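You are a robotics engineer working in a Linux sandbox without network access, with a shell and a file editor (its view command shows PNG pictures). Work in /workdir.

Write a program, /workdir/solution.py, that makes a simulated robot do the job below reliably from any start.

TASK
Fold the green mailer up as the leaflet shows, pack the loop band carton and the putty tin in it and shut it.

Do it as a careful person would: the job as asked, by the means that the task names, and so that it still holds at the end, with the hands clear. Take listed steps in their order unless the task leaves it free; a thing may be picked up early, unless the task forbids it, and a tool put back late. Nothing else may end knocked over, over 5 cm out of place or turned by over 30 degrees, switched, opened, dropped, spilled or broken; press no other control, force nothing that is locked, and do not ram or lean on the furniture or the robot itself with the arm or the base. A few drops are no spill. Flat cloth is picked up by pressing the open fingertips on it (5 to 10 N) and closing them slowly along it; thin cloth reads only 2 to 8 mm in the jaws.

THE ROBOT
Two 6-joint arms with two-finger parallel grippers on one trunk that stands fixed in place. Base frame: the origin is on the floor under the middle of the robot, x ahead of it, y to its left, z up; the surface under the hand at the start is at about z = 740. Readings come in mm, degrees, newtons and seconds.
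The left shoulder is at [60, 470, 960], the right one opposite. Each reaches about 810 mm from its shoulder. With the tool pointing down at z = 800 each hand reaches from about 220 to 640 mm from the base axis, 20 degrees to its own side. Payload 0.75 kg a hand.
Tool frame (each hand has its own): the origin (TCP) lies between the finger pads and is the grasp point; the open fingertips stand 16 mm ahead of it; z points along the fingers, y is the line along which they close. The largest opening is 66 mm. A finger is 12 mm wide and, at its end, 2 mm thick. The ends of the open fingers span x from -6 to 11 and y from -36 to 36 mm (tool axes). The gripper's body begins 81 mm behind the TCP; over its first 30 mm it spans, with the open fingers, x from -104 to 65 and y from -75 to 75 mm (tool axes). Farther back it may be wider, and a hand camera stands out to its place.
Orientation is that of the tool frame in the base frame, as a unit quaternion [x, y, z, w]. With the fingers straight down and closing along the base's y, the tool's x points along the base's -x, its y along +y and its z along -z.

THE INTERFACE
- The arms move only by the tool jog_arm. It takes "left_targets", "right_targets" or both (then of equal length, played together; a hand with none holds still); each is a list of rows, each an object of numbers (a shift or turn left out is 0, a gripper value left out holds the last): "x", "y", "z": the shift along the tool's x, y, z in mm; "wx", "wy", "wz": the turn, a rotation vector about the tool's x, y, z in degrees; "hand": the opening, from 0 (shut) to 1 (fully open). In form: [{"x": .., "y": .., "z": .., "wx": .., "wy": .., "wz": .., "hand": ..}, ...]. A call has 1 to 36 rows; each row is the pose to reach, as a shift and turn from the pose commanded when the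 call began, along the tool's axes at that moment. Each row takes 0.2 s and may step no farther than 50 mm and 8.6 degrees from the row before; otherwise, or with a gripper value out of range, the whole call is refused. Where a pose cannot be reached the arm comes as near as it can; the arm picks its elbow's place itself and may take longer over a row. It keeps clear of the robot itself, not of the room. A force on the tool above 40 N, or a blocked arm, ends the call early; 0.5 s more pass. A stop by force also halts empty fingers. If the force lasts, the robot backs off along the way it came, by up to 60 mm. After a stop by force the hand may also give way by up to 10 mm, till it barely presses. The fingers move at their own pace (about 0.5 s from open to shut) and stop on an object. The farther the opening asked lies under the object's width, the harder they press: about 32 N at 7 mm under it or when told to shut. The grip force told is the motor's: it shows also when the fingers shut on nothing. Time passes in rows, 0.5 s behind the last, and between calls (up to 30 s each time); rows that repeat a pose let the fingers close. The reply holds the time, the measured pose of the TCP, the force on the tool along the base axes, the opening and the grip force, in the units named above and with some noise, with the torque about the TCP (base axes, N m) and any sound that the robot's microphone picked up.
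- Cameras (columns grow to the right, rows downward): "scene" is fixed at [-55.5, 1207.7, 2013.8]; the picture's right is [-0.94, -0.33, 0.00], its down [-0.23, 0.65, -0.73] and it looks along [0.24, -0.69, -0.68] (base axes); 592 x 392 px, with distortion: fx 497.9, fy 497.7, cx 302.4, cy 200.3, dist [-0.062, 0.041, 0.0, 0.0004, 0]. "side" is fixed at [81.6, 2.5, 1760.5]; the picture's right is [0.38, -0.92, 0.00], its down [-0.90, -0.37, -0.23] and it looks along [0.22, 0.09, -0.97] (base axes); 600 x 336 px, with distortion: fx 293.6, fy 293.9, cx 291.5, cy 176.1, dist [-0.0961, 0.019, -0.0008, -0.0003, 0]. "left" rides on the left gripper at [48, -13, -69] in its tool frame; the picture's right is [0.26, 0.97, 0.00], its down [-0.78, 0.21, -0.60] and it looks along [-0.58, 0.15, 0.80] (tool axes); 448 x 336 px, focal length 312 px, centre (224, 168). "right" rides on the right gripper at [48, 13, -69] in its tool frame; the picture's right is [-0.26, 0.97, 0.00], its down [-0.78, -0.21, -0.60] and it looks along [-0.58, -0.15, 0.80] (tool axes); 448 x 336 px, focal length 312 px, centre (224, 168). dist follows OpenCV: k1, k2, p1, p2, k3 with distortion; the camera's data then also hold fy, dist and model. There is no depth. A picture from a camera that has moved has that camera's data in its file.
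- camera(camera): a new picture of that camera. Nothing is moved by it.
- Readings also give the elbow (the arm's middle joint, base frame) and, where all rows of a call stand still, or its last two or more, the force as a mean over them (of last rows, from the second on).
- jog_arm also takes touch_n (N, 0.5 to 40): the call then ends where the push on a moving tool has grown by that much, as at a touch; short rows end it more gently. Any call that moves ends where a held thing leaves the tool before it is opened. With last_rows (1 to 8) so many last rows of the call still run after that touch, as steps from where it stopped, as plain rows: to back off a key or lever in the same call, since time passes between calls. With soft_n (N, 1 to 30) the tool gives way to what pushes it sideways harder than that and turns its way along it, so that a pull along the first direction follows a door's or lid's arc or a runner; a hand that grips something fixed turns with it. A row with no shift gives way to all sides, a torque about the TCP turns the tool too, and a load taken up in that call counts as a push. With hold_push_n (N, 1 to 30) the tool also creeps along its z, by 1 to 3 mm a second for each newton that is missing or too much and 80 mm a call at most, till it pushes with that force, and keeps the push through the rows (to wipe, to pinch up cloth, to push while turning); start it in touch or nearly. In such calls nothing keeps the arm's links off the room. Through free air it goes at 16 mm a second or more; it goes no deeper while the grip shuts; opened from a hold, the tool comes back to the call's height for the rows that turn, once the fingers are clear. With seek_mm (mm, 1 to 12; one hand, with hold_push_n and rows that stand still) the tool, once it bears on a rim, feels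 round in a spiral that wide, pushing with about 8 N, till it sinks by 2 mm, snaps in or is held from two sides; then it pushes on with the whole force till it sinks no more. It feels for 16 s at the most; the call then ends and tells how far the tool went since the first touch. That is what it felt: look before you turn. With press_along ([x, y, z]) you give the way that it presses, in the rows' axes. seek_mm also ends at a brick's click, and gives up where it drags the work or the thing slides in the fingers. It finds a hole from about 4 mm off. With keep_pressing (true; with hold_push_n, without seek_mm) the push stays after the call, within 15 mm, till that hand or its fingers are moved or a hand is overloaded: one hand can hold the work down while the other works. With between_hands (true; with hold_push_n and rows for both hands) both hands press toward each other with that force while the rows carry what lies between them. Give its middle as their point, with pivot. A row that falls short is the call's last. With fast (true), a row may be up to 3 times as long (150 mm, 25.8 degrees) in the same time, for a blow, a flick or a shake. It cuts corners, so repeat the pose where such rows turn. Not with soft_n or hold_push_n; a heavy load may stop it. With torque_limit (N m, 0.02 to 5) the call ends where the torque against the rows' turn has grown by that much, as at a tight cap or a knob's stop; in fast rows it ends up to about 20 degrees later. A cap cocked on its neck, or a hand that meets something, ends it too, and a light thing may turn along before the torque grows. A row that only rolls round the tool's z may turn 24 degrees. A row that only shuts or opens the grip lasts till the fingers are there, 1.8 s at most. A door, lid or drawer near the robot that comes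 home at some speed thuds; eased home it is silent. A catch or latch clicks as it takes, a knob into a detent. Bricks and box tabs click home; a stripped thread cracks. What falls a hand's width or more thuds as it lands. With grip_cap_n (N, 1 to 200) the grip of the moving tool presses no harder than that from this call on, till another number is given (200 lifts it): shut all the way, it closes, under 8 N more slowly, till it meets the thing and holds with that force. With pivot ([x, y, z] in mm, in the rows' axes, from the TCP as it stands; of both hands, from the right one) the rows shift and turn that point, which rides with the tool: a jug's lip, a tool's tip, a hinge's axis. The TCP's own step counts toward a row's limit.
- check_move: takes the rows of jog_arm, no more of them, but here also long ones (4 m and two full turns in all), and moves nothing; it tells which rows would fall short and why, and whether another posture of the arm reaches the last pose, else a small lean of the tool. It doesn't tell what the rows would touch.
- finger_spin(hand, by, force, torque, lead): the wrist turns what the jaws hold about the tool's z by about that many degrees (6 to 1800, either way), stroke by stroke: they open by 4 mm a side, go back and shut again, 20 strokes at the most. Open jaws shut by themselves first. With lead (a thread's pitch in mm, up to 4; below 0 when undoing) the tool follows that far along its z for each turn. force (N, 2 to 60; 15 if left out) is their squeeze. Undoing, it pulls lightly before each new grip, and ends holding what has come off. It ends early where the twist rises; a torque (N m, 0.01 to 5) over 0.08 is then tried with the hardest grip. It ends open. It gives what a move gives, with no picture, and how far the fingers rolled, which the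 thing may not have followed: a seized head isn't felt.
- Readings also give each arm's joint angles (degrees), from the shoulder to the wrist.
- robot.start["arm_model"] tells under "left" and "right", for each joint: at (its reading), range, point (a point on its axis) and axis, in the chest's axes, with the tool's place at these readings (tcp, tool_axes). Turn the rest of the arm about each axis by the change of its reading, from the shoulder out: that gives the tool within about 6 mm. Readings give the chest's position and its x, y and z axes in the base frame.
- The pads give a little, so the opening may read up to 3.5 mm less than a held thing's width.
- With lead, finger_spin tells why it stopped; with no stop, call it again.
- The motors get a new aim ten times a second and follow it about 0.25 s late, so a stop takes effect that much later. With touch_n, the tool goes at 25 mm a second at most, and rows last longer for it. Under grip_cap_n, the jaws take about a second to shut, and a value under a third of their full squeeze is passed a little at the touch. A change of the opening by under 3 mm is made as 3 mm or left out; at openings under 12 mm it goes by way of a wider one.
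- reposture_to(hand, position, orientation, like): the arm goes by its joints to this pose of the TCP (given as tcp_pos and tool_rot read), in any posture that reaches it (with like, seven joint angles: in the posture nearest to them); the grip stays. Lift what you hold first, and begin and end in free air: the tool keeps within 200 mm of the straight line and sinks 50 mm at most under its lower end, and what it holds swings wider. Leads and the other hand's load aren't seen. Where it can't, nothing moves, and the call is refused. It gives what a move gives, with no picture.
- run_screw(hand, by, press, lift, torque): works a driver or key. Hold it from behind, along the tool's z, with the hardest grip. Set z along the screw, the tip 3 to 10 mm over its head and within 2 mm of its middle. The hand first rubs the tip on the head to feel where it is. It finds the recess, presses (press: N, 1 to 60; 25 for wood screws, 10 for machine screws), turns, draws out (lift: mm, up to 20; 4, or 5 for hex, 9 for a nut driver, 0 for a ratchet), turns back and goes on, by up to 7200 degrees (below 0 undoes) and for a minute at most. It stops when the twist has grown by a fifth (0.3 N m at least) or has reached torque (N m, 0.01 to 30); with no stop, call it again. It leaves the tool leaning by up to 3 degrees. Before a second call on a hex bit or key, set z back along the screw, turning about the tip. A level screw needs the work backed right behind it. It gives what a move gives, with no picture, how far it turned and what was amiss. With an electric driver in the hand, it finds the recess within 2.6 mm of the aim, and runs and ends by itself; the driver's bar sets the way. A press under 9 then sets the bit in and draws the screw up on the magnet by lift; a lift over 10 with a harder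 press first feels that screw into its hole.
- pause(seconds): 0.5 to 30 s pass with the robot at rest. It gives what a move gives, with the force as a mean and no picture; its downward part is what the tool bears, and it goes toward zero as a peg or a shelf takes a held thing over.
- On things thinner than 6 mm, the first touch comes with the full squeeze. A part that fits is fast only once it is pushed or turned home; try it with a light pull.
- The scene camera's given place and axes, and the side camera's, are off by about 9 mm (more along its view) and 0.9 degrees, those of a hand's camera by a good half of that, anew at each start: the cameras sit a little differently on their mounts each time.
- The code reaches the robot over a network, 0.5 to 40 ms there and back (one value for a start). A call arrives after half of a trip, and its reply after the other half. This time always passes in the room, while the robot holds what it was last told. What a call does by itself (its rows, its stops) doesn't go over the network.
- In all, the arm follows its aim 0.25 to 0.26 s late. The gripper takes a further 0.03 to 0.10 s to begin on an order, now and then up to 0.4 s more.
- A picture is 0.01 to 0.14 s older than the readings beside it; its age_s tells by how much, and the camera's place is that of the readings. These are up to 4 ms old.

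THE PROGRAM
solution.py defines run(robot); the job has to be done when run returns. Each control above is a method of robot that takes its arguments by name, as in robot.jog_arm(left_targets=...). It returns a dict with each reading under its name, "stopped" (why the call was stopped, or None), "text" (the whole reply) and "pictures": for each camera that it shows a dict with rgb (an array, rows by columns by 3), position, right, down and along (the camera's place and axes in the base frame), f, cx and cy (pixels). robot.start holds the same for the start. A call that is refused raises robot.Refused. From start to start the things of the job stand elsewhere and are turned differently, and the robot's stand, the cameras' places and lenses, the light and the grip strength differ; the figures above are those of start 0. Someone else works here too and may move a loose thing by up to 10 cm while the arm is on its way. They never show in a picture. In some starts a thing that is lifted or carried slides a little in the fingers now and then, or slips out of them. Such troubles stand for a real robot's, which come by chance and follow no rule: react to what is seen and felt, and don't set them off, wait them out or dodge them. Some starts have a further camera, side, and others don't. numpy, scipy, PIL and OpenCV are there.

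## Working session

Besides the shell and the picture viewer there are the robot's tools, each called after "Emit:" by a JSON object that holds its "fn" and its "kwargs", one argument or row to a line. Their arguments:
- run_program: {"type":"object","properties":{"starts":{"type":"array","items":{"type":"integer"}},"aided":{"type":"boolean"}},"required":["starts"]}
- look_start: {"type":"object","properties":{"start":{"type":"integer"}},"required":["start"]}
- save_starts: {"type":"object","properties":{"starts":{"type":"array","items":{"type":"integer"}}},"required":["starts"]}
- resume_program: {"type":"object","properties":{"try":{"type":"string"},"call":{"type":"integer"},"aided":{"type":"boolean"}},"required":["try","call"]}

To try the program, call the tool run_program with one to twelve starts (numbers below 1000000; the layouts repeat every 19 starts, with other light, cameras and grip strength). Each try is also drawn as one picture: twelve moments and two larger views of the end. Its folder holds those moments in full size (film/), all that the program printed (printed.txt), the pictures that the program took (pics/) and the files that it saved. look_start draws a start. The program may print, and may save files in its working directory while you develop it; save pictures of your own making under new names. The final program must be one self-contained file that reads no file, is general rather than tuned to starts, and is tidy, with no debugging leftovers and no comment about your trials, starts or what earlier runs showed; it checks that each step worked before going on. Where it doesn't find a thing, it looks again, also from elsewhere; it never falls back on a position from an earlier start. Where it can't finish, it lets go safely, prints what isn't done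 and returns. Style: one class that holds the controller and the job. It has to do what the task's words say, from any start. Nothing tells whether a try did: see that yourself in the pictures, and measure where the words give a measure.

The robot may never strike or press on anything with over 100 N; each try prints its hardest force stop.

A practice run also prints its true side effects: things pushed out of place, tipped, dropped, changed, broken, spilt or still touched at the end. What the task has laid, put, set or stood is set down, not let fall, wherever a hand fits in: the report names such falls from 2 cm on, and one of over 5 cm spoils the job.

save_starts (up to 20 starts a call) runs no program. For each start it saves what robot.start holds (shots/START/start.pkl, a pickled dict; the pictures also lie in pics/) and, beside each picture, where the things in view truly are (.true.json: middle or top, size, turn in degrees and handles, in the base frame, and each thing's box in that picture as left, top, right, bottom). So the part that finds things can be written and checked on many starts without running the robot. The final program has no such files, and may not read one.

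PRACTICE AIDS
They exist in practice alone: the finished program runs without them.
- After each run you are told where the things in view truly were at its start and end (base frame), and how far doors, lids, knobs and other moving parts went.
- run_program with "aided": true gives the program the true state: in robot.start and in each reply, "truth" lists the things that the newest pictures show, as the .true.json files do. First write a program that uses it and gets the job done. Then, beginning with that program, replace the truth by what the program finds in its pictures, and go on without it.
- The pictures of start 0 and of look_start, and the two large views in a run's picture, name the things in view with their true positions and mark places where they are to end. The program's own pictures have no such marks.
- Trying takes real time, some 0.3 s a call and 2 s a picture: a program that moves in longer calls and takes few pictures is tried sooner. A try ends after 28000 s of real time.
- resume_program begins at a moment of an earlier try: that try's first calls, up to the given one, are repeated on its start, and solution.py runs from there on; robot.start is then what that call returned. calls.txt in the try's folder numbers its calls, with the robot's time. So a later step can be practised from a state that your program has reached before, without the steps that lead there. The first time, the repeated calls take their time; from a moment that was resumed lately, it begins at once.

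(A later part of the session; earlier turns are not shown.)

```bash
cd /workdir; cat src/d_fold.py
```

```text
    # ---------------------------------------------------------------- ways to hold and to fold

    def finger(self, hand, point, slope, heading=0.0, gap=0.0, push=(0, 0, 0), roll=0.0):
        """The pose with the lower fingertip at a point of the mailer's frame.

        The hand comes from its own side, sloping down, turned toward the lid by heading. Its camera
        is on the side of the front wall, unless it is rolled about the fingers.
        """
        level = self.way(sin(heading), -SIDE[hand] * cos(heading), 0)
        fingers, upward = cos(slope) * level - sin(slope) * Z, sin(slope) * level + cos(slope) * Z
        R = tool_axes(fingers, SIDE[hand] * np.cross(Z, -level)) @ turn(SIDE[hand] * roll * Z)
        return Pose(self.at(*point) + upward * gap / 2, R, gap, self.way(*push))

    def carried(self, pose, name, before, after):
        """The pose that a hand takes when the panel that it holds goes from one set of angles to another."""
        (R0, shift0), (R1, shift1) = folded(name, before), folded(name, after)
        frame = about_z(np.radians(self.box[2]))
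        return pose._replace(p=self.at(*R1 @ R0.T @ (self.local(pose.p) - shift0) + shift1),
                             R=frame @ R1 @ R0.T @ frame.T @ pose.R)

    def press(self, **poses):
        """Lowers closed fingers to these poses on the card, and only then adds their push."""
        free = {hand: pose._replace(push=(0, 0, 0)) for hand, pose in poses.items()}
        self.move(**{hand: raised(pose, 8) for hand, pose in free.items()}, speed=100)
        self.move(**{hand: [raised(free[hand], 1), raised(pose, 1)] for hand, pose in poses.items()}, speed=25, rest=1)

    def let_up(self, hands, height=25):
        """Takes the push off fingers before lifting them, so that they drag nothing along."""
        paths = {}
        for hand in hands:
            aim = self.aim[hand]
            free = aim._replace(p=np.append(self.pose(hand).p[:2], aim.p[2]), push=(0, 0, 0))
            self.aim[hand] = free._replace(push=(0, 0, aim.push[2]))
            paths[hand] = [self.aim[hand], free, free, raised(free, height)]
        self.move(**paths, speed=80)

    def slide(self, goal, hands=HANDS):
        """Takes the mailer to another place, with the hands that press on it or hold it."""
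        start, aims = self.box.copy(), {hand: self.aim[hand] for hand in hands}
        paths = {hand: [] for hand in hands}
        for t in np.linspace(0, 1, 7):
            box = start + t * (goal - start)
            R = about_z(np.radians(box[2] - start[2]))
            for hand, aim in aims.items():
                p = np.append(box[:2], TABLE) + R @ (aim.p - np.append(start[:2], TABLE))
                paths[hand].append(aim._replace(p=p, R=R @ aim.R))
        for hand, path in paths.items():
            drags = [unit(b.p - a.p + 1e-9) * TABLE_FRICTION * -a.push[2] for a, b in zip(path, path[1:])]
            paths[hand] = [pose._replace(push=pose.push + drag) for pose, drag in zip(path, drags[:1] + drags)] + path[-1:]
        self.move(**paths, speed=48, spin=13, rest=1)
        self.box = np.array(goal, float)

    def hold(self, hand, holder, force, **others):
        """Puts a hand down on the card to keep it in place, while the other hand gets ready."""
        self.swing(**{hand: raised(holder, 70)}, **others)
        self.press(**{hand: holder._replace(push=-force * Z)})

    def tip(self, hand):
        """Where the lower fingertip is, in the mailer's frame."""
        pose = self.pose(hand)
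        return self.local(pose.p - pose.R[:, 1] * np.sign(pose.R[2, 1]) * self.aim[hand].gap / 2)

    def pry(self, hand, creases, edge, top, roll=0.0):
        """Lifts a flat panel's edge so far that its crease keeps it off the table; tells whether it came along.

        An upright finger is set on the table, slid against the edge and raised a little. That leaves
        a chink under the edge, which the finger, now leaning back, catches for the second lift.
        """
        helper, held = OTHER[hand], self.aim[OTHER[hand]]
        inward = -np.array([*PANELS[creases[-1]].outward, 0.0])
        heading, stand = 90 * inward[0], np.array([*edge, 0.5]) - 4 * inward

        def lifter(point, slope, force=0.0, down=0.0):
            return self.finger(hand, point, slope, heading, OPENING, force * inward - down * Z, roll)

        def meet_edge(slope):
            self.move(**{hand: [lifter(stand + 4 * Z, slope), lifter(stand, slope), lifter(stand, slope, down=2.6)]},
                      speed=30, rest=1)
            table = self.tip(hand)[2]
            for lift in (-0.5, 0.0, 0.4):
                self.move(**{hand: lifter((*edge, table + lift), slope, 4)}, speed=20, rest=1)
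                if (self.tip(hand) - stand) @ inward > 2:
                    break
            return np.append(self.tip(hand)[:2], table)

        self.move(**{hand: lifter(stand + 8 * Z, 80)}, speed=100)
        touch = meet_edge(80)
        for height in np.arange(3, 7.1):
            self.move(**{hand: lifter(touch + height * Z, 80, 4)}, speed=20)
            if self.tip(hand)[2] > touch[2] + 1 + len(creases):
                break
        self.move(**{hand: [lifter(touch + 2.5 * Z, 80)] * 2 + [lifter(stand + 2.5 * Z, 80)]}, speed=10)
        self.note('chink', height, self.tsum())
        touch = meet_edge(72)
        arc = []
        for bend in np.linspace(0, top, 7):
            R, shift = folded(creases[-1], dict.fromkeys(creases, bend))
            arc.append((touch + R @ [*edge, 0] + shift - [*edge, 0], max(72, 6 + bend * len(creases))))
        forces = np.array([5.5, 5.5, 5.5, 5, 4, 3.5, 3]) * (1.0 if len(creases) == 1 else 0.7)
        self.move(**{hand: [lifter(*stop, force) for stop, force in zip(arc, forces)],
                     helper: held._replace(push=held.push - self.way(*2.5 * inward))}, speed=30, rest=2)
        end, slope = arc[-1]
        overrun = (self.tip(hand) - end) @ inward
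        self.note('pry', (touch - stand) @ inward, self.tip(hand) - end, self.tsum())
        away = [(point - 2 * inward, slope) for point, slope in arc[-1:3:-1]]
        self.move(**{hand: [lifter(*stop) for stop in away] + [lifter(np.append(stand[:2], away[-1][0][2]) - 10 * inward, 72)],
                     helper: held}, speed=30)
        return overrun < 5

    def pry_up(self, *how):
        if not any(self.pry(*how) for _ in range(3)):
            raise Failed('the edge of the card could not be lifted')
        self.note('pried', self.tsum())

    def under(self, name, edge, angles, face, depth):
        """Where a fingertip is when a panel's edge bears on the finger, depth away from the tip.

        face is how steep that side of the finger is; a steeper panel bears on the tip itself.
        """
        R, shift = folded(name, angles)
        outward = np.array([*PANELS[name].outward, 0.0])
        along = R @ outward
        if along @ outward > cos(face) and along[2] >= -0.5:
            along = cos(face) * outward + sin(face) * Z
        return R @ np.array([*edge, 0.0]) + shift - depth * along

    def withdraw(self, **lengths):
        """Draws the hands back along their fingers."""
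        self.move(**{hand: self.aim[hand]._replace(p=self.aim[hand].p - length * self.aim[hand].R[:, 2], push=(0, 0, 0))
                     for hand, length in lengths.items()})

    def pinches(self, hand):
        return 0.5 < self.reading[hand + '_gripper_width'] < 8

    def pinch(self, **poses):
        """Shuts the fingers on the card."""
        self.move(**poses, rest=4)
        if not all(self.pinches(hand) for hand in poses):
            raise Failed('the fingers did not get hold of the card')

    def retreat(self):
        """Sets down what is carried, lets go of the card, draws the hands out and parks them."""
        for hand in HANDS:
            self.anchor(hand)
        if self.load:
            self.put_back()
        for hand in HANDS:
            here = self.aim[hand]
            if self.box is not None and here.p[2] < TABLE + 260 and abs(here.p[1]) < 300:
                self.move(**{hand: here._replace(gap=20.0 if self.pinches(hand) else None)}, rest=3)
                self.withdraw(**{hand: 90})
        self.park()

    # ---------------------------------------------------------------- the steps of the leaflet

    def shift_mailer(self, goal):
        """Slides the mailer with two fingers on its floor; the one that has farther to go presses harder."""
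        u, v, slope, heading = (52, 88, 68, -22) if self.angles['back'] < 30 else (-25, 82, 52, 8)
        poses = {hand: self.finger(hand, (u, v * SIDE[hand], CARD), slope, heading) for hand in HANDS}
        ways = {hand: [*goal[:2], TABLE] + turn(goal[2] * Z) @ self.local(pose.p) - pose.p for hand, pose in poses.items()}
        longest = max(map(np.linalg.norm, ways.values()))
        self.swing(**{hand: raised(pose, 80) for hand, pose in poses.items()})
        self.press(**{hand: pose._replace(push=-(5 + (7 * np.linalg.norm(ways[hand]) + 5 * max(-ways[hand][0], 0)) / longest) * Z)
                      for hand, pose in poses.items()})
        self.slide(goal)
        self.let_up(HANDS, 60)

    def raise_back(self):
        """Takes the lid by a wing and with it bends the back wall far over, so that it stays upright."""
        def grip(back, force=0.0):
            lid = np.interp(back, (0, 90, 160), (0, -3, -10))
            wing = np.interp(back, (0, 20, 50, 91, 125, 147), (42, 35, 20, -3, -16, -30))
            fingers = -(sin(20) * X + cos(20) * Y)
            flat = Pose(self.at(*np.array([212, 140.7, CARD / 2]) + 16 * fingers),
                        tool_axes(self.way(*fingers), self.way(1, 0, 0)), 0.0, self.way(-force * sin(back), 0, force * cos(back)))
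            return self.carried(flat, 'left wing', {}, {'left wing': wing, 'back': back, 'lid': lid})

        def presser(back, force=0.0, off=0.0):
            tip = self.local(self.on('back', (114, -60, -1 - off), {'back': back}))
            return self.finger('right', tip, 65, -30, push=-force * Z)

        start = max(self.angles['back'], 0)
        if start < 5 and self.angles['left wing'] < 12:
            self.hold('right', self.finger('right', (190, -40, CARD), 58, 20), 13,
                      left=self.finger('left', (198, 145, 70), 80, 0, OPENING))
            self.pry_up('left', ['left wing'], (198, 140.7), 45)
            self.let_up(['right'], 70)
        taken = grip(start)
        if start < 5:
            upward = taken.R[:, 1] * np.sign(taken.R[2, 1])
            entry = [Pose(self.at(212 + 0.36 * (v - 140), v, w) + 17 * upward, taken.R, 34.0)
                     for v, w in ((160, 45), (150, 12), (143, 3.5), (132, 4.5))]
        else:
            middle = (taken.p + self.on('left wing', (206, 126, 0), self.angles)) / 2
            entry = [Pose(middle - off * taken.R[:, 2], taken.R, OPENING) for off in (70, 30, 0)]
        self.hold('right', self.finger('right', (-30, -147, CARD), 51, 10), 8, left=entry[0])
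        self.move(left=entry[1], speed=80)
        self.move(left=entry[2:] + [taken._replace(gap=34.0)], speed=25)
        self.pinch(left=taken)
        self.move(left=[grip(back, 1) for back in np.linspace(start, 65, 7)[1:]], speed=60, spin=25)
        self.slide(STATION + (10, 0, 0))
        self.move(left=[grip(back, 2) for back in (80, 95, 110, 125, 145)], speed=60, spin=25)
        if not self.pinches('left'):
            raise Failed('the lid slipped from the fingers')
        self.let_up(['right'], 40)
        self.withdraw(right=60)
        self.move(right=[presser(140, off=90), presser(140, off=15)])
        self.move(right=[presser(140), presser(140, 4)], speed=30)
        self.move(left=[grip(back, 1) for back in (150, 156, 162)],
                  right=[presser(back, 12) for back in (148, 154, 160)], speed=20, rest=2)
        self.note('crushed', self.tsum())
        self.wait(15)
        self.move(left=[grip(back, 1) for back in (156, 148, 140)],
                  right=[presser(156, 4), presser(148), presser(140, off=15)], speed=30)
        self.move(right=presser(140, off=60))
        self.withdraw(right=110)
        self.swing(right=self.park_pose('right'))
        self.move(left=[grip(back) for back in (120, 100, 91)], speed=60, spin=25)
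        self.note('back', self.tsum())
        self.move(left=self.aim['left']._replace(gap=40.0), rest=3)
        self.withdraw(left=60)
        self.angles.update({'back': 90.0, 'left wing': -4.0, 'left back ear': -30.0, 'right back ear': -30.0})

    def raise_front(self):
        """Gets a finger under the front wall and bends it far over, so that it stays upright."""
        def pusher(angle, force=0.0, off=0.0):
            tip = self.under('front', (-124.1, -50), {'front': angle}, 68, 11) - off * X
            slant = np.interp(angle, (40, 90, 155), (80, 105, 165))
            slope, heading = (np.interp(angle, (75, 150), ends) for ends in ((70, 56), (90, 75)))
            return self.finger('left', np.append(tip[:2], max(tip[2], 2.0)), slope, heading, 36,
                               force * np.array([sin(slant), 0, cos(slant)]), 180)

        def sweep(stops, **how):
            self.move(left=[pusher(*stop) for stop in stops], **how,
                      right=[held._replace(push=held.push - pusher(*stop).push * [1, 1, 0]) for stop in stops])

        start, holder = max(15, self.angles['front'] - 5), self.finger('right', (16, -86, CARD), 47)
        if self.angles['front'] < 10:
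            self.hold('right', self.finger('right', (-8, -86, CARD), 48), 15,
                      left=self.finger('left', (-128, -58, 70), 80, 90, OPENING, roll=180))
            self.pry_up('left', ['front'], (-124.1, -58), 45, 180)
            self.let_up(['right'])
            self.press(right=holder._replace(push=-14 * Z))
        else:
            self.hold('right', holder, 14, left=raised(pusher(start, off=12), 70))
        held = self.aim['right']
        self.move(left=pusher(start, off=12), speed=80)
        angles = np.linspace(start, 156, 11)
        sweep([(start, 0)] + list(zip(angles, np.interp(angles, (15, 45, 90, 135, 156), (2, 4, 4.5, 7, 11)))), speed=30, rest=2)
        self.note('crushed', self.tsum())
        self.wait(15)
        sweep([(145, 4), (135, 2), (120, 0), (105, 0), (90, 0)], speed=40)
        self.let_up(['right'], 15)
        self.withdraw(left=60, right=60)
        self.angles.update({'front': 88.0, 'left front ear': -12.0, 'right front ear': -12.0})

    def right_back(self, hand):
        """Pushes the lid from behind till the back wall is upright again."""
        def pusher(back, off=0.0, out=0.0):
            tip = self.on('flap', (262, (60 + out) * SIDE[hand], -5 - off), {**self.angles, 'back': back})
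            return self.finger(hand, self.local(tip), 25, -15)

        now = self.angles['back']
        self.swing(**{hand: pusher(now, 30, 110)})
        self.move(**{hand: [pusher(now, 30), pusher(now), pusher(87.5)]}, speed=60, rest=2)
        self.note('righted', self.tsum())
        self.move(**{hand: [pusher(now, 30), pusher(now, 30, 130)]}, speed=100)
        self.angles['back'] = 87.0

    def fold_ear(self, hand, end, angle):
        """Sweeps an ear of the standing front or back wall in, this far, and lets it spring back."""
        name, side = f'{hand} {end} ear', SIDE[hand]
        outward = 1 if end == 'back' else -1

        def pusher(bend, off=0.0, force=0.0):
            angles = {**self.angles, name: bend}
            R = folded(name, angles)[0]
            heading = np.interp(bend, (-40, 0, 60), (-26, -20, 20)) if end == 'back' else 20
            pose = self.finger(hand, (0, 0, 0), 42, heading, push=force * R[:, 2])
            normal = self.way(*R[:, 2])
            reach = 5 * abs(normal @ pose.R[:, 0]) + 2 * abs(normal @ pose.R[:, 1])
            return pose._replace(p=self.on(name, (76 * outward, 138 * side, -reach - off), angles))

        now = self.angles[name]
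        ready = pusher(now, 16)
        wide = ready._replace(p=ready.p - 70 * ready.R[:, 2] + self.way(0, 60 * side, 0))
        self.swing(**{hand: wide})
        self.move(**{hand: [ready._replace(p=ready.p - 50 * ready.R[:, 2]), ready]}, speed=100)
        self.move(**{hand: [pusher(bend, force=max(bend, 0) / 120) for bend in np.linspace(now, angle, 13)]}, speed=50)
        self.wait(10)
        self.note('held', self.tsum())
        self.move(**{hand: [pusher(bend) for bend in np.linspace(angle, 60, 5)]}, speed=60)
        self.withdraw(**{hand: 90})
        self.angles[name] = 0.58 * angle

    def clamp_pose(self, hand, angle, gap, back=0.0, push=(0, 0, 0)):
        pose = self.finger(hand, (-61.5, 58 * SIDE[hand], 50), 50, roll=90, push=push)
        pose = self.carried(pose, 'front', {'front': 90}, {'front': angle})
        return pose._replace(p=pose.p - back * pose.R[:, 2], gap=gap)

    def clamp(self, hand):
        """Takes the front wall by its top, stands it upright and presses the mailer down with it."""
        now = self.angles['front']
        self.swing(**{hand: self.clamp_pose(hand, now, 30, 80)})
        self.move(**{hand: self.clamp_pose(hand, now, 30)}, speed=80)
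        self.pinch(**{hand: self.clamp_pose(hand, now, 0)})
        self.move(**{hand: self.clamp_pose(hand, 87, 0)}, speed=30)
        if np.abs(self.box - STATION).max() > 6:
            self.slide(STATION, [hand])
        self.move(**{hand: self.clamp_pose(hand, 87, 0, push=(0, 0, -12))}, rest=2)
        self.angles['front'] = 87

    def unclamp(self, hand):
        here = self.pose(hand)
        self.move(**{hand: [here._replace(gap=0.0)] * 2 + [here._replace(gap=30.0)]}, rest=3)
        self.withdraw(**{hand: 80})

    def roller(self, hand, wall, roll, slope, tilt, force=0.0, astride=0.0, off=0.0):
        """The pose with the inner fingertip on the lining, when the wall and the two creases of its top stand so.

        With astride, the other finger stands outside the wall, that far from its top.
        """
        side, name = SIDE[hand], hand + ' lining'
        rim = min(0.7 * roll, 92)
        angles = {hand + ' wall': wall, hand + ' rim': rim, name: roll - rim}
        depth = np.interp(wall + roll, (0, 70, 195, 240), (8, 20, 18, 13))
        tip = self.under(name, (0, 228.5 * side), angles, slope + 22, depth)
        tip += off * np.array([0, side * sin(max(wall + roll, 90)), -cos(max(wall + roll, 90))])
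        R = turn(-tilt * Y) @ turn((slope - 90) * side * X) @ tool_axes(-Z, -X)
        gap = 0.0
        if astride:
            gap = min(OPENING, ([tip[0] - (66 - tip[2]) * np.tan(np.radians(tilt)), (99.8 + astride) * side, 66] - tip) @ R[:, 1] * side)
        R = turn(self.box[2] * Z) @ R
        return Pose(self.at(*tip[:2], max(tip[2], 3.0)) + side * R[:, 1] * gap / 2, R, gap,
                    self.way(*force * folded(name, angles)[0][:, 2]))

    def fold_side(self, hand):
        """Stands a side wall up and rolls its lining in, starting from wherever they stand."""
        side, creases = SIDE[hand], [hand + part for part in (' wall', ' rim', ' lining')]
        wall, roll = self.angles[creases[0]], self.angles[creases[1]] + self.angles[creases[2]]
        if wall > 80:
            roll = 90
        if wall < 10:
            self.swing(**{hand: self.finger(hand, (-10, 232 * side, 70), 80, 0, OPENING)})
            self.pry_up(hand, creases, (-10, 228.5 * side), 27)
        path = [(4, 8, 45, 0, 0)] + LIFT_PATH
        if wall >= 10:
            path = [(wall - 4, roll, *state[2:]) for state in path if state[0] <= wall][-1:] + [
                (state[0], max(state[1], roll), *state[2:]) for state in path if state[0] > wall]
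            self.swing(**{hand: raised(self.roller(hand, *path[0][:4], off=25), 60)})
        self.move(**{hand: self.roller(hand, *path[0][:4], off=15)}, speed=80)
        self.move(**{hand: [self.roller(hand, *state) for state in path]}, speed=30)
        self.tuck_side(hand)

    def tuck_side(self, hand):
        """Turns the lining down, squeezes its foot over the slots and leans the pinch, which drives the tabs in."""
        def pinch(slope):
            pose = self.roller(hand, 90, 180, slope, 28, astride=1)
            return pose._replace(p=pose.p + (3 - 0.45 * (slope - 105)) * Z, gap=0.0)

        self.move(**{hand: [self.roller(hand, *state) for state in TUCK_PATH]}, speed=30)
        self.note('rolled', self.tsum())
        self.move(**{hand: [pinch(105)._replace(gap=26.0), pinch(105)]}, rest=4, speed=20)
        self.note('pinched', self.tsum())
        for slope in (111, 117):
            self.move(**{hand: pinch(slope)}, rest=2, spin=12)
            self.note('leaned', self.clicks, self.tsum())
            if self.clicks >= 2:
                break
        self.move(**{hand: self.aim[hand]._replace(gap=40.0)}, rest=3)
        self.move(**{hand: self.aim[hand]._replace(p=self.aim[hand].p + self.way(-35, 0, 80))})
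        self.angles.update({hand + part: 90.0 for part in (' wall', ' rim', ' lining', ' front ear', ' back ear')})

    def seat_rim(self, hand):
        """Presses a rolled side home."""
        self.hold(hand, self.finger(hand, (-5, 90.5 * SIDE[hand], 68), 75, 90, roll=180), 29)
        self.note('seated', self.clicks, self.tip(hand), self.tsum())
        self.let_up([hand], 50)
```

```bash
cd /workdir; cat src/c_calib.py src/c_see.py
```

```text
    # ---------------------------------------------------------------- finding the flat blank

    def look(self, hand):
        picture = self.robot.camera(camera=hand)['pictures'][hand]
        green = greenness(picture['rgb'])
        level = max(0.15, np.median(green[green > 0.1])) if (green > 0.1).any() else 0.3
        q, usable = self.joints(hand), np.float32(self.clear_view.get(hand, 1))
        votes = (np.where(green > 0.4 * level, 1, -1) * usable)[1::3, 1::3]
        return dict(picture, hand=hand, q=q, camera=self.true_camera(hand, q), green=green / level,
                    chroma=chroma(picture['rgb']), usable=usable, votes=votes)

    def find_blank(self, views):
        """Place and heading of the flat blank from (picture, camera) pairs, and how well it fits."""
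        cell = 4.0
        xs, ys = np.arange(-150, 800, cell), np.arange(-700, 700, cell)
        grid = np.stack([*np.meshgrid(xs, ys), np.full((len(ys), len(xs)), TABLE + CARD)], -1)
        votes = np.zeros(grid.shape[:2], np.float32)
        for picture, camera in views:
            green, light = greenness(picture['rgb']), picture['rgb'].mean(-1)
            card = green > 0.1
            level = np.median(light[card]) if card.sum() > 200 else 80.0
            vote = card.astype(np.float32) - (~card & (light > 1.15 * level))
            votes += sample(vote, project(picture, *camera, grid)) * ((grid - camera[0]) @ camera[1][:, 2] > 50)
        votes, best = np.clip(votes, -1, 1), (0.0, None)
        for heading in np.arange(-60, 61, 2.0):
            shape = np.zeros((171, 171), np.uint8)
            corners = OUTLINE @ about_z(np.radians(heading))[:2, :2].T / cell + 85
            cv2.fillPoly(shape, [np.int32(np.round(corners * 8))], 1, shift=3)
            template = 2.0 * shape - cv2.dilate(shape, np.ones((11, 11), np.uint8))
            score = cv2.matchTemplate(votes, template.astype(np.float32), cv2.TM_CCORR) / np.abs(template).sum()
            row, column = np.unravel_index(score.argmax(), score.shape)
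            if score.max() > best[0]:
                best = score.max(), np.array([xs[column + 85], ys[row + 85], heading])
        return best[1], best[0]

    def trace_outline(self, picture, ranges):
        """Fits a hand camera's pose to the flat blank's outline; gives the edge points found."""
        points, ways = (np.column_stack([a, np.zeros(len(a))]) for a in edge_points(OUTLINE, 3.0))
        points, outward = points + CARD * Z, np.cross(Z, ways)
        usable = self.clear_view[picture['hand']].astype(np.float32)
        place, axes = self.true_camera(picture['hand'], picture['q'])
        unhidden = past_stand(place, self.at(0, 0, 0) + self.way(*points.T).T)
        place, axes = self.local(place), about_z(-np.radians(self.box[2])) @ axes
        pivot, x = place - 100 * axes[:, 2], np.zeros(6)

        def camera(x):
            R = turn(x[3:] / 3.5)
            return pivot + R @ (place - pivot) + x[:3], R @ axes

        for reach in ranges:
            pixels, normals = edge_normals(picture, camera(x), points, ways, outward)
            shifts = np.arange(-reach - 2, reach + 2.1, 0.5)
            line = pixels[:, None] + shifts[:, None] * normals[:, None]
            g, free = sample(picture['green'], line), sample(usable, line) > 0.99
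            falls = ((g[:, 4:-5] >= 0.5) & (g[:, 5:-4] < 0.5) & (g[:, :-9] > 0.6) & (g[:, 9:] < 0.35)
                     & free[:, :-9] & free[:, 9:])
            shift = shifts[4:-5][np.where(falls, np.abs(shifts[4:-5]), np.inf).argmin(1)] + 0.25
            ahead = unhidden & ((points - camera(x)[0]) @ camera(x)[1][:, 2] > 30)
            found = falls.any(1) & ahead
            if reach <= 5:
                fine, height = half_level(picture['chroma'], pixels + shift[:, None] * normals, normals)
                shift, found = shift + fine, found & (height > 8)
            if found.sum() < 30:
                return None
            seen, edges, normals = points[found], (pixels + shift[:, None] * normals)[found], normals[found]
            fit = least_squares(
                lambda x: np.append(((project(picture, *camera(x), seen) - edges) * normals).sum(1), x * reach / 150),
                x, loss='cauchy', f_scale=max(0.5, reach / 4))
            x = fit.x
        good = np.flatnonzero(np.abs(fit.fun[:-6]) < 1)
        in_view = (sample(usable, pixels) > 0.99) & ahead
        if len(good) < max(40, 0.6 * in_view.sum()):
            return None
        good = good[np.linspace(0, len(good) - 1, 40).astype(int)]
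        return dict(picture, points=seen[good], edges=edges[good], normals=normals[good])

    def trace_fingers(self, hand, pictures):
        """Finds the open fingers' outlines, and with them where the camera sits on the hand."""
        backdrop = cv2.GaussianBlur(np.max([p['chroma'] for p in pictures], 0), (0, 0), 0.6)
        dark = np.max([p['rgb'].mean(-1) for p in pictures], 0)
        fingers = (backdrop < 0.35 * np.percentile(backdrop, 70)) & (dark < 0.75 * np.percentile(dark, 90))
        self.clear_view[hand] = ~ndimage.binary_dilation(ndimage.binary_opening(fingers, iterations=2), iterations=4)
        t = np.linspace(0.2, 0.8, 6)[:, None]
        lines = np.vstack([FINGER_LINES, FINGER_LINES * [1, -1, 1]])
        points = np.vstack([a + t * (b - a) for a, b in lines])
        ways = np.repeat([unit(b - a) for a, b in lines], len(t), 0)
        inward = np.repeat([X, -Z, -X] * 2, len(t), 0)
        place, axes = self.mount[hand]
        picture = pictures[0]
        pixels, normals = edge_normals(picture, (place, axes), points, ways, inward)
        shifts = np.stack(np.meshgrid(*[np.arange(-15, 15.1, 1.0)] * 3), -1).reshape(-1, 1, 3)
        tries = project(picture, place, axes, points - shifts)
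        soft = cv2.GaussianBlur(backdrop, (0, 0), 2.0)
        x = shifts[(sample(soft, tries - 3 * normals) - sample(soft, tries + 3 * normals)).sum(1).argmax(), 0]
        for _ in range(4):
            pixels, normals = edge_normals(picture, (place + x, axes), points, ways, inward)
            shift, height = half_level(backdrop, pixels, normals)
            found = height > 8
            edges = pixels + np.clip(shift, -3, 3)[:, None] * normals
            fit = least_squares(lambda x: ((project(picture, place + x, axes, points) - edges) * normals).sum(1)[found],
                                x, loss='soft_l1')
            x = fit.x
        if found.mean() < 0.7 or np.median(np.abs(fit.fun)) > 2:
            return False
        self.errors[hand][12:15] = x
        self.sightings.append(dict(picture, q=None, points=points[found], edges=edges[found], normals=normals[found]))
        return True

    def adjust(self):
        """Fits both arms' errors and the blank's place to all sightings."""
        spread = np.tile([3, 2, 2, 3, 3, 3, 3, 3, 3, 0.5, 0.5, 0.5, 6, 6, 6, 0.3, 0.3, 0.3], 2)

        def misses(x):
            errors, heading = dict(zip(HANDS, x[:36].reshape(2, 18))), about_z(np.radians(x[38]))
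            parts = [0.6 * x[:36] / spread]
            for s in self.sightings:
                e, points = errors[s['hand']], s['points']
                if s['q'] is None:
                    place, axes = self.mount[s['hand']]
                    camera = place + e[12:15], turn(e[15:18]) @ axes
                else:
                    camera, points = self.true_camera(s['hand'], s['q'], e), points @ heading.T + [*x[36:38], TABLE]
                parts.append(((project(s, *camera, points) - s['edges']) * s['normals']).sum(1) * 0.5)
            return np.concatenate(parts)

        fit = least_squares(misses, np.concatenate([self.errors['left'], self.errors['right'], self.box]), method='lm')
        self.errors, self.box = dict(zip(HANDS, fit.x[:36].reshape(2, 18))), fit.x[36:]
        for hand in HANDS:
            self.aim[hand] = self.pose(hand)._replace(gap=self.aim[hand].gap)
        return 2 * np.sqrt(np.mean(fit.fun[36:] ** 2))

    def view_pose(self, hand, spot, distance, tilt, heading, roll):
        """The hand's pose from which its camera sees the spot in the middle of the picture."""
        outward = np.arctan2(*(spot - shoulder(hand))[1::-1]) + np.radians(SIDE[hand] * heading)
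        R = about_z(outward) @ turn(-tilt * Y) @ turn(SIDE[hand] * roll * Z) @ tool_axes(-Z, -X)
        place, axes = self.mount[hand]
        return Pose(spot - distance * R @ axes[:, 2] + R @ (TIP - place), R, OPENING)

    def park_pose(self, hand):
        return Pose(np.array([340.0, 400.0 * SIDE[hand], 980.0]), tool_axes(-Z, -X), OPENING)

    def park(self):
        self.swing(**{hand: self.park_pose(hand) for hand in HANDS})

    def survey(self):
        """Finds the blank and, by looking at it from many sides, the errors of arms and cameras."""
        for hand in HANDS:
            self.anchor(hand)
        for attempt in range(4):
            self.errors, self.sightings, self.clear_view = {hand: np.zeros(18) for hand in HANDS}, [], {}
            self.aim = {hand: self.pose(hand) for hand in HANDS}
            views = []
            for hand in HANDS if attempt else ():
                self.travel(hand, self.view_pose(hand, np.array([360.0, 60 * SIDE[hand], TABLE]), 420, 0, 0, 0))
                picture = self.look(hand)
                views.append((picture, picture['camera']))
            self.park()
            for name in set(self.robot.start['pictures']) - set(HANDS):
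                picture = self.robot.camera(camera=name)['pictures'][name]
                views.append((picture, camera_pose(picture)))
            self.box, score = self.find_blank(views)
            self.note('blank', self.box, score)
            if score > 0.4 and all(self.calibrate(hand) for hand in HANDS):
                return
        raise Failed('the flat mailer was not found')

    def calibrate(self, hand):
        """Looks at the blank from many sides with one hand; tells whether all pictures agree."""
        pictures = []
        for u, v, distance, *angles in SURVEY_VIEWS:
            for step in (0, 25, 50, 75):
                spot = self.at(u, SIDE[hand] * v, 0) + step * SIDE[hand] * Y
                pose = self.view_pose(hand, np.append(max(spot[0], 290), spot[1:]), distance, *angles)
                pose.p[:] += max(0, 25 - self.room(pose)) * (X + Z) + max(0, TABLE + 60 - pose.p[2]) * Z
                if self.joints_for(hand, pose) is not None:
                    self.swing(**{hand: pose})
                    pictures.append(self.look(hand))
                    break
        self.swing(**{hand: self.park_pose(hand)})
        if len(pictures) < 5 or not self.trace_fingers(hand, pictures):
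            return False
        traced, miss = [], np.inf
        for k in list(range(len(pictures))) * 2:
            sighting = k not in traced and self.trace_outline(pictures[k], (45, 30, 20, 12, 8, 5, 3, 3))
            if sighting:
                self.sightings.append(sighting)
                traced.append(k)
                miss = self.adjust()
        self.note('traced', len(traced), len(pictures), miss)
        return len(traced) >= max(5, len(pictures) - 2) and miss < 0.7


    # ---------------------------------------------------------------- following the mailer as it is folded

    def camera_on(self, picture, box):
        """A picture's camera in the frame of a mailer that lies at box."""
        place, axes = picture['camera']
        back = about_z(-np.radians(box[2]))
        return back @ (place - [*box[:2], TABLE]), back @ axes

    def match_edges(self, picture, box, shape, reach, among=True):
        """The card's edges that should show in a picture, and where green ends near each (nan if nowhere)."""
        place, axes = camera = self.camera_on(picture, box)
        points = borders(shape)
        pixels = project(picture, *camera, points)
        which = np.flatnonzero(among & (sample(picture['usable'], pixels) > 0.99) & ((points - place) @ axes[:, 2] > 30))
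        if not len(which):
            return which, np.zeros((0, 2)), np.zeros((0, 2)), np.zeros(0)
        points, pixels = points[which], pixels[which]
        normals = (project(picture, *camera, borders(shape, which, 0.5)) - pixels)[:, ::-1] * [-1, 1]
        normals /= np.linalg.norm(normals, axis=1)[:, None] + 1e-9
        beside = pixels[:, None] + np.array([-2.4, -1.0, 1.0, 2.4])[:, None] * normals[:, None]
        depth, green = (a.reshape(-1, 4) for a in cast(shape, place, rays_of(picture, axes, beside)))
        shows = ((green[:, 0] == green[:, 1]) & (green[:, 1] != green[:, 2]) & (green[:, 2] == green[:, 3])
                 & (np.abs(depth[:, 1:3].min(1) - np.linalg.norm(points - place, axis=1)) < 8))
        which, pixels, normals = which[shows], pixels[shows], (normals * np.where(green[:, :1], 1, -1))[shows]
        shifts = np.arange(-reach - 2, reach + 2.1, 0.5)
        line = pixels[:, None] + shifts[:, None] * normals[:, None]
        g, free = sample(picture['green'], line), sample(picture['usable'], line) > 0.99
        falls = ((g[:, 4:-5] >= 0.45) & (g[:, 5:-4] < 0.45) & (g[:, :-9] > 0.55) & (g[:, 7:-2] < 0.35)
                 & free[:, :-9] & free[:, 9:])
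        shift = shifts[4:-5][np.where(falls, np.abs(shifts[4:-5]), np.inf).argmin(1)] + 0.25
        profile = sample(picture['chroma'], pixels[:, None] + (shift[:, None] + np.arange(-2.5, 2.6, 0.5))[..., None] * normals[:, None])
        slope = np.maximum(-np.diff(profile), 0) ** 2 + 1e-6
        shift += slope @ np.arange(-2.25, 2.3, 0.5) / slope.sum(1)
        return which, pixels, normals, np.where(falls.any(1), shift, np.nan)

    def fit_mailer(self, pictures, box, angles, doubts, ranges=(16, 10, 6, 4, 3)):
        """Fits the mailer's place and the creases named in doubts (degrees) to the edges in the pictures.

        Gives place, angles and the share of the edges that were found.
        """
        names = list(doubts)
        start = np.array([*box, *(angles[name] for name in names)], float)
        spread, x = np.array([8, 8, 2.5, *doubts.values()], float), start.copy()
        for reach in ranges:
            states = [x] + [x + 0.1 * step for step in np.eye(len(x))]
            shapes = [shaped({**angles, **dict(zip(names, state[3:]))}) for state in states]
            slopes, misses = [], []
            for picture in pictures:
                which, pixels, normals, shift = self.match_edges(picture, x[:3], shapes[0], reach)
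                moved = [project(picture, *self.camera_on(picture, state[:3]), borders(shape, which))
                         for state, shape in zip(states[1:], shapes[1:])]
                slopes.append(10 * ((np.array(moved) - pixels) * normals).sum(-1).T)
                misses.append(shift)
            slopes, misses = np.vstack(slopes), np.concatenate(misses)
            expected, found = len(misses), ~np.isnan(misses)
            slopes, misses, step = slopes[found], misses[found], np.zeros(len(x))
            for scale in np.geomspace(reach / 2, max(0.6, reach / 8), 8):
                weights = 0.25 / (1 + ((misses - slopes @ step) / scale) ** 2) / max(1.0, scale)
                normal = slopes.T @ (weights[:, None] * slopes) + np.diag(spread ** -2)
                step = np.linalg.solve(normal, slopes.T @ (weights * misses) + (start - x) / spread ** 2)
            x = x + step
        share = (np.abs(misses - slopes @ step) < 1.5).sum() / max(expected, 60)
        return x[:3], {**angles, **dict(zip(names, x[3:]))}, share

    def cover(self, pictures, box, shape):
        """How much more green than other things the mailer's silhouette covers, in cells of three by three pixels."""
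        corners = np.einsum('nij,nj->ni', shape[0][CORNER_PANELS], CORNERS) + shape[1][CORNER_PANELS]
        corners, total = corners @ turn(box[2] * Z).T + [*box[:2], TABLE], 0.0
        for picture in pictures:
            cells = np.int32(np.clip(project(picture, *picture['camera'], corners) - 1, -3000, 3000) * 8 / 3)
            mask = np.zeros(picture['votes'].shape, np.uint8)
            for outline in np.split(cells, np.flatnonzero(np.diff(CORNER_PANELS)) + 1):
                cv2.fillPoly(mask, [outline], 1, shift=3)
            total += (mask * picture['votes']).sum()
        return total

    def scan(self, pictures, box, angles, guesses):
        """The angles with that guess, about some of the creases, at which the panels on them fit the pictures best."""
        family = list(guesses[0])
        for child, panel in PANELS.items():
            family += [child] * (panel.parent in family)
        among = np.isin(BORDERS[:, 0], [list(PANELS).index(member) for member in family])

        def score(guess):
            shape = shaped({**angles, **guess})
            shifts = np.concatenate([self.match_edges(picture, box, shape, 4, among)[3] for picture in pictures])
            return (np.nan_to_num(1 - 0.2 * np.abs(shifts), nan=-0.4).sum() + 0.3 * self.cover(pictures, box, shape)
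                    - 0.02 * sum(abs(angle - angles[name]) for name, angle in guess.items()))

        return {**angles, **max(guesses, key=score)}

    def search_mailer(self, pictures, box, angles):
        """The place, within reach of a shove from box, at which the mailer's silhouette fits best."""
        shape = shaped(angles)
        for span, count in ((120, 9), (30, 5), (12, 5), (5, 3)):
            steps = np.stack(np.meshgrid(*[np.linspace(-span, span, count)] * 3), -1).reshape(-1, 3) * [1, 1, 0.4]
            box = max(box + steps, key=lambda place: self.cover(pictures, place, shape))
        return box

    def watch_pose(self, hand, tilt=5.0, distance=350.0):
        return self.view_pose(hand, self.at(0, 50 * SIDE[hand], 20), distance, tilt, 0, 0)

    def fit_pictures(self, pictures, box, doubts):
        """Place, angles and the share of edges found; doubts holds lists of guesses, of which one each is right."""
        named = {name for guesses in doubts for name in guesses[0]}
        loose = {name: 4.0 for name, angle in self.angles.items()
                 if abs(angle) > 3 or name in named or self.angles.get(PANELS[name].parent, 0) > 30}
        box, angles, share = self.fit_mailer(pictures, box, self.angles, loose)
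        if doubts:
            for guesses in list(doubts) * min(2, len(doubts)):
                angles = self.scan(pictures, box, angles, guesses)
            box, angles, share = self.fit_mailer(pictures, box, angles, loose, (8, 5, 4, 3))
        return box, angles, share

    def locate(self, doubts, hands):
        """Looks at the mailer from where the hands are and renews its place and angles; tells if they fit."""
        pictures = [self.look(hand) for hand in hands]
        fit = self.fit_pictures(pictures, self.box, doubts)
        if fit[2] < 0.55:
            found = self.search_mailer(pictures, self.box, self.angles)
            fit = max(fit, self.fit_pictures(pictures, found, doubts), key=lambda fit: fit[2])
        if fit[2] > 0.35:
            self.box, self.angles = fit[:2]
        self.located({name for guesses in doubts for name in guesses[0]}, fit[2])
        return fit[2] > 0.35

    def inspect(self, *doubts, hands=HANDS):
        """Looks at the mailer from above; if the pictures do not fit, again from elsewhere and with every crease in doubt."""
        for tilt, distance in ((5, 350), (-15, 400), (15, 420)):
            self.swing(**{hand: self.watch_pose(hand, tilt, distance) for hand in hands})
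            if self.locate(doubts, hands):
                return
            doubts = [between(name, -40, 120) for name in self.angles]
        raise Failed('the mailer was lost from sight')
```

```bash
cd /workdir; cat src/e_shut.py src/g_job.py
```

```text
    def rim_pose(self, hand, u=-5.0):
        return self.finger(hand, (u, 94.5 * SIDE[hand], 67), 50, 10)

    def wing_grip(self, hand, wing, lid, gap=0.0, back=0.0):
        side = SIDE[hand]
        fingers = self.way(-cos(18), -side * sin(18), 0)
        flat = Pose(self.at(208, 117 * side, CARD / 2) - back * fingers, tool_axes(fingers, self.way(0, side, 0)), gap)
        return self.carried(flat, hand + ' wing', {}, {'back': self.angles['back'], 'lid': lid, hand + ' wing': wing})

    def fold_wings(self):
        """Turns both wings in and lowers the lid till the linings hold them."""
        def grips(*states, **more):
            return {hand: [self.wing_grip(hand, self.angles[hand + ' wing'] if wing is None else wing, lid, **more)
                           for wing, lid in states] for hand in HANDS}

        lid = self.angles['lid']
        self.swing(**{hand: self.wing_grip(hand, self.angles[hand + ' wing'], lid, 40, 70) for hand in HANDS})
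        self.move(**grips((None, lid), gap=40), speed=80)
        self.pinch(**grips((None, lid)))
        self.note('pinched', self.tsum())
        self.move(**grips(*[(wing, 0) for wing in np.linspace(10, 94, 7)]), speed=40, spin=20, rest=2)
        self.note('turned', self.tsum())
        self.move(**grips(*[(94, lid) for lid in np.linspace(10, 55, 6)]), speed=40, spin=20, rest=2)
        self.note('lowered', self.tsum())
        self.wait(10)
        self.move(**grips((90, 48)), speed=40)
        self.move(**grips((90, 48), gap=14), rest=3)
        self.note('opened', self.tsum())
        self.withdraw(left=55, right=55)
        self.move(**{hand: self.aim[hand]._replace(p=self.aim[hand].p + self.way(0, 70 * SIDE[hand], 30)) for hand in HANDS})
        self.angles.update({'left wing': 88.0, 'right wing': 88.0, 'lid': 40.0})

    def flap_grip(self, flap, lid, gap=0.0, back=0.0):
        flat = Pose(self.at(280, 69 + back, CARD / 2), tool_axes(self.way(0, -1, 0), self.way(1, 0, 0)), gap)
        return self.carried(flat, 'flap', {}, {'back': self.angles['back'], 'lid': lid, 'flap': flap})

    def fold_flap(self):
        """Breaks the flap's crease, with the other hand on the rim."""
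        lid, flap = self.angles['lid'], self.angles['flap']
        self.hold('right', self.rim_pose('right'), 12, left=self.flap_grip(flap, lid, 40, 70))
        self.move(left=self.flap_grip(flap, lid, 40), speed=80)
        self.pinch(left=self.flap_grip(flap, lid))
        self.note('pinched', self.tsum())
        self.move(left=[self.flap_grip(bend, 45 if lid < 52 else 22) for bend in np.linspace(10, 99, 8)], speed=40, spin=25, rest=2)
        self.note('turned', self.tsum())
        self.wait(10)
        self.move(left=[self.flap_grip(bend, 45) for bend in (90, 75, 60)], speed=40, spin=25)
        self.move(left=self.flap_grip(60, 45, 20), rest=3)
        self.withdraw(left=70)
        self.angles.update({'lid': 45.0, 'flap': 60.0})

    def fork(self, flap, lid, force=0.0, off=0.0, wider=0.0, least_slope=55):
        """The pose with one fingertip on the lid and one on the flap, astride the crease between them."""
        angles = {**self.angles, 'lid': lid, 'flap': flap}
        upper, lower = self.on('lid', (214, -30, 0), angles), self.on('flap', (276, -30, 0), angles)
        square = 180 - lid - flap / 2
        slope, gap = np.clip(square, least_slope, 82), np.linalg.norm(lower - upper) + wider
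        across, inward = self.way(-sin(slope), 0, -cos(slope)), self.way(cos(slope), 0, -sin(slope))
        fingers = cos(22) * inward + self.way(0, -sin(22), 0)
        middle = lower - across * gap / 2 if square > slope else upper + across * gap / 2
        return Pose(middle - off * fingers, tool_axes(fingers, self.way(0, 1, 0)), gap,
                    self.way(force * sin(lid), 0, -force * cos(lid)))

    def tuck_flap(self):
        lid, flap = self.angles['lid'], self.angles['flap']
        held = self.aim['right']._replace(push=-22 * Z)
        self.swing(left=self.fork(flap, lid, off=60))
        self.move(left=self.fork(flap, lid, off=6), right=held, speed=80)
        for state in ((flap, lid, 0), (80, 40, 2), (100, 45, 4), (120, 50, 4.5), (120, 58, 3.5), (114, 66, 2.5), (110, 72, 2.5)):
            pose = self.fork(*state)
            self.move(left=pose, right=held._replace(push=held.push - pose.push * [1, 1, 0]), speed=25, spin=15)
            self.note('pushed', state, self.pose('left').p - pose.p, self.tsum())
        self.move(left=self.fork(110, 72, wider=22, least_slope=68), right=held, speed=25, rest=2)
        self.note('opened', self.tsum())
        pose = self.aim['left']
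        self.move(left=[pose._replace(p=pose.p + self.on('lid', (214, 0, 0), {**self.angles, 'lid': lid})
                                      - self.on('lid', (214, 0, 0), {**self.angles, 'lid': 72}), push=-4 * Z)
                        for lid in (75, 82, 91)], speed=25, rest=2)
        self.note('shut', self.tsum())
        self.wait(15)
        self.let_up(['left'], 40)
        self.angles.update({'lid': 88.0, 'flap': 92.0})

    def press_lid(self):
        """Presses the lid down when its flap is inside the front wall already."""
        def presser(lid, force=0.0):
            tip = self.local(self.on('lid', (220, 0, 0), {**self.angles, 'lid': lid}))
            return self.finger('left', tip, 70, push=-force * Z)

        now = self.angles['lid']
        self.swing(left=raised(presser(now), 50))
        self.move(left=presser(now - 4), speed=80)
        self.move(left=[presser(lid, 6) for lid in np.linspace(now, 91, 4)], speed=25, rest=2)
        self.wait(25)
        self.let_up(['left'], 40)

    # ---------------------------------------------------------------- the job

    def attempt(self, step):
        """Does a step; if it goes wrong, lets go and draws the hands back."""
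        try:
            step()
        except Failed as trouble:
            self.note('TROUBLE', trouble, self.tsum())
            self.retreat()

    def repeat(self, what, step, done, doubts=()):
        """Does a step and looks at what came of it, up to four times."""
        for _ in range(4):
            self.attempt(step)
            self.inspect(*doubts)
            if done():
                return
            self.note('AGAIN', what)
        raise Failed(what)

    def bring(self, goal):
        """Slides the mailer to where both hands can work on it."""
        def near():
            return (np.abs(self.box - goal) < (15, 20, 6)).all()

        if not near():
            self.repeat('the mailer is not within reach',
                        lambda: self.shift_mailer(goal + (0, 0, np.clip(goal[2] - self.box[2], -4, 4))), near)

    def make_back(self):
        def step():
            if self.angles['back'] < 5:
                self.bring(FLAT_STATION)
            self.raise_back()

        self.inspect()
        self.repeat('the back wall does not stand', step, lambda: self.angles['back'] > 70,
                    [between('back', 0, 120), between('left wing', -40, 60), *(between(hand + ' back ear', -60, 10) for hand in HANDS)])

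    def make_front(self):
        def step():
            self.bring(STATION + (10, 0, 0))
            self.raise_front()

        self.repeat('the front wall does not stand', step, lambda: self.angles['front'] > 70,
                    [between('front', 0, 120), *(between(hand + ' front ear', -60, 10) for hand in HANDS)])

    def ears_in(self, hand):
        return self.angles[hand + ' wall'] > 30 or min(self.angles[f'{hand} {end} ear'] for end in ('front', 'back')) >= 75

    def rolled(self, hand):
        return self.angles[hand + ' wall'] > 80 and self.angles[hand + ' rim'] + self.angles[hand + ' lining'] > 140

    @staticmethod
    def ear_doubts(hand):
        return [between(f'{hand} {end} ear', -50, 110) for end in ('front', 'back')]

    def make_ears(self, hand):
        for angle in (145, 152, 158):
            if self.ears_in(hand):
                return
            for end in ('front', 'back'):
                if self.angles[f'{hand} {end} ear'] < 75:
                    self.fold_ear(hand, end, angle)
            self.inspect(*self.ear_doubts(hand), hands=[hand])

    def make_side(self, hand):
        if not self.ears_in(hand):
            raise Failed(f'the {hand} ears do not stay in')
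        if self.angles['back'] < 85.5:
            self.right_back(hand)
        if not self.rolled(hand):
            self.clicks = 0
        self.fold_side(hand)
        self.seat_rim(hand)

    def holding(self, hand, *steps):
        """Has the other hand do these steps while this one holds the mailer by its front wall."""
        self.clamp(hand)
        self.inspect(hands=[OTHER[hand]])
        for step in steps:
            step(OTHER[hand])
        self.unclamp(hand)

    def make_left_ears(self):
        self.repeat('the left ears do not stay in', lambda: self.holding('right', self.make_ears),
                    lambda: self.ears_in('left'), self.ear_doubts('left'))

    def roll_side(self, hand):
        """Rolls a side in till it stands and both its tabs have clicked."""
        creases = [hand + part for part in (' wall', ' rim', ' lining')]
        try:
            self.repeat(f'the {hand} side is not rolled in', lambda: self.holding(OTHER[hand], self.make_ears, self.make_side),
                        lambda: self.rolled(hand) and self.clicks >= 2, [[dict(zip(creases, state)) for state in SIDE_STATES]])
        except Failed:
            if not self.rolled(hand):
                raise
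            print(f'The {hand} side stands, but its tabs were not heard to click home.')

    def pack_both(self):
        for item in (CARTON, TIN):
            self.repeat(f'the {item.name} is not packed', lambda: self.pack(item), lambda: self.lies_inside(item))
            self.packed.append(item.name)

    def flap_inside(self):
        return self.angles['lid'] > 60 and self.local(self.on('flap', (301, 0, 0), self.angles))[0] > -74

    def shut(self):
        def step():
            if self.flap_inside():
                return self.press_lid()
            self.fold_flap()
            self.inspect(between('lid', 10, 70), between('flap', 0, 100), hands=['left'])
            self.tuck_flap()
            self.let_up(['right'], 50)

        self.repeat('the wings are not turned in', self.fold_wings,
                    lambda: self.angles['lid'] > 15 and min(self.angles[hand + ' wing'] for hand in HANDS) > 70,
                    [between('lid', 0, 70), *(between(hand + ' wing', -10, 100) for hand in HANDS)])
        self.repeat('the lid is not shut', step, lambda: self.angles['lid'] > 83 and self.flap_inside(), [LID_STATES])

    def clear_place(self):
        for item in (CARTON, TIN):
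            self.set_aside(item)

    def stages(self):
        return [('find the mailer', self.survey),
                ('make room for folding', self.clear_place),
                ('stand the back wall up', self.make_back),
                ('stand the front wall up', self.make_front),
                ('fold the left ears in', self.make_left_ears),
                ('fold the right ears in and roll the right side in', lambda: self.roll_side('right')),
                ('roll the left side in', lambda: self.roll_side('left')),
                ('pack the carton and the tin', self.pack_both),
                ('shut the lid', self.shut),
                ('take the hands away', self.park)]

    def give_up(self):
        """Lets go and draws back; if the hands cannot get away, at least opens them."""
        try:
            self.retreat()
        except Failed:
            for hand in HANDS:
                if not self.load or self.load[0] != hand:
                    self.robot.jog_arm(**{hand + '_targets': [{'hand': 0.6}] * 3})

    def work(self):
        stages = self.stages()
        for k, (_, stage) in enumerate(stages):
            try:
                stage()
            except Failed as trouble:
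                self.give_up()
                print(f'Stopped: {trouble}. Not done: {"; ".join(what for what, _ in stages[k:])}.')
                return
        print('The mailer is folded, packed and shut.')


def run(robot):
    MailerPacker(robot).work()
```

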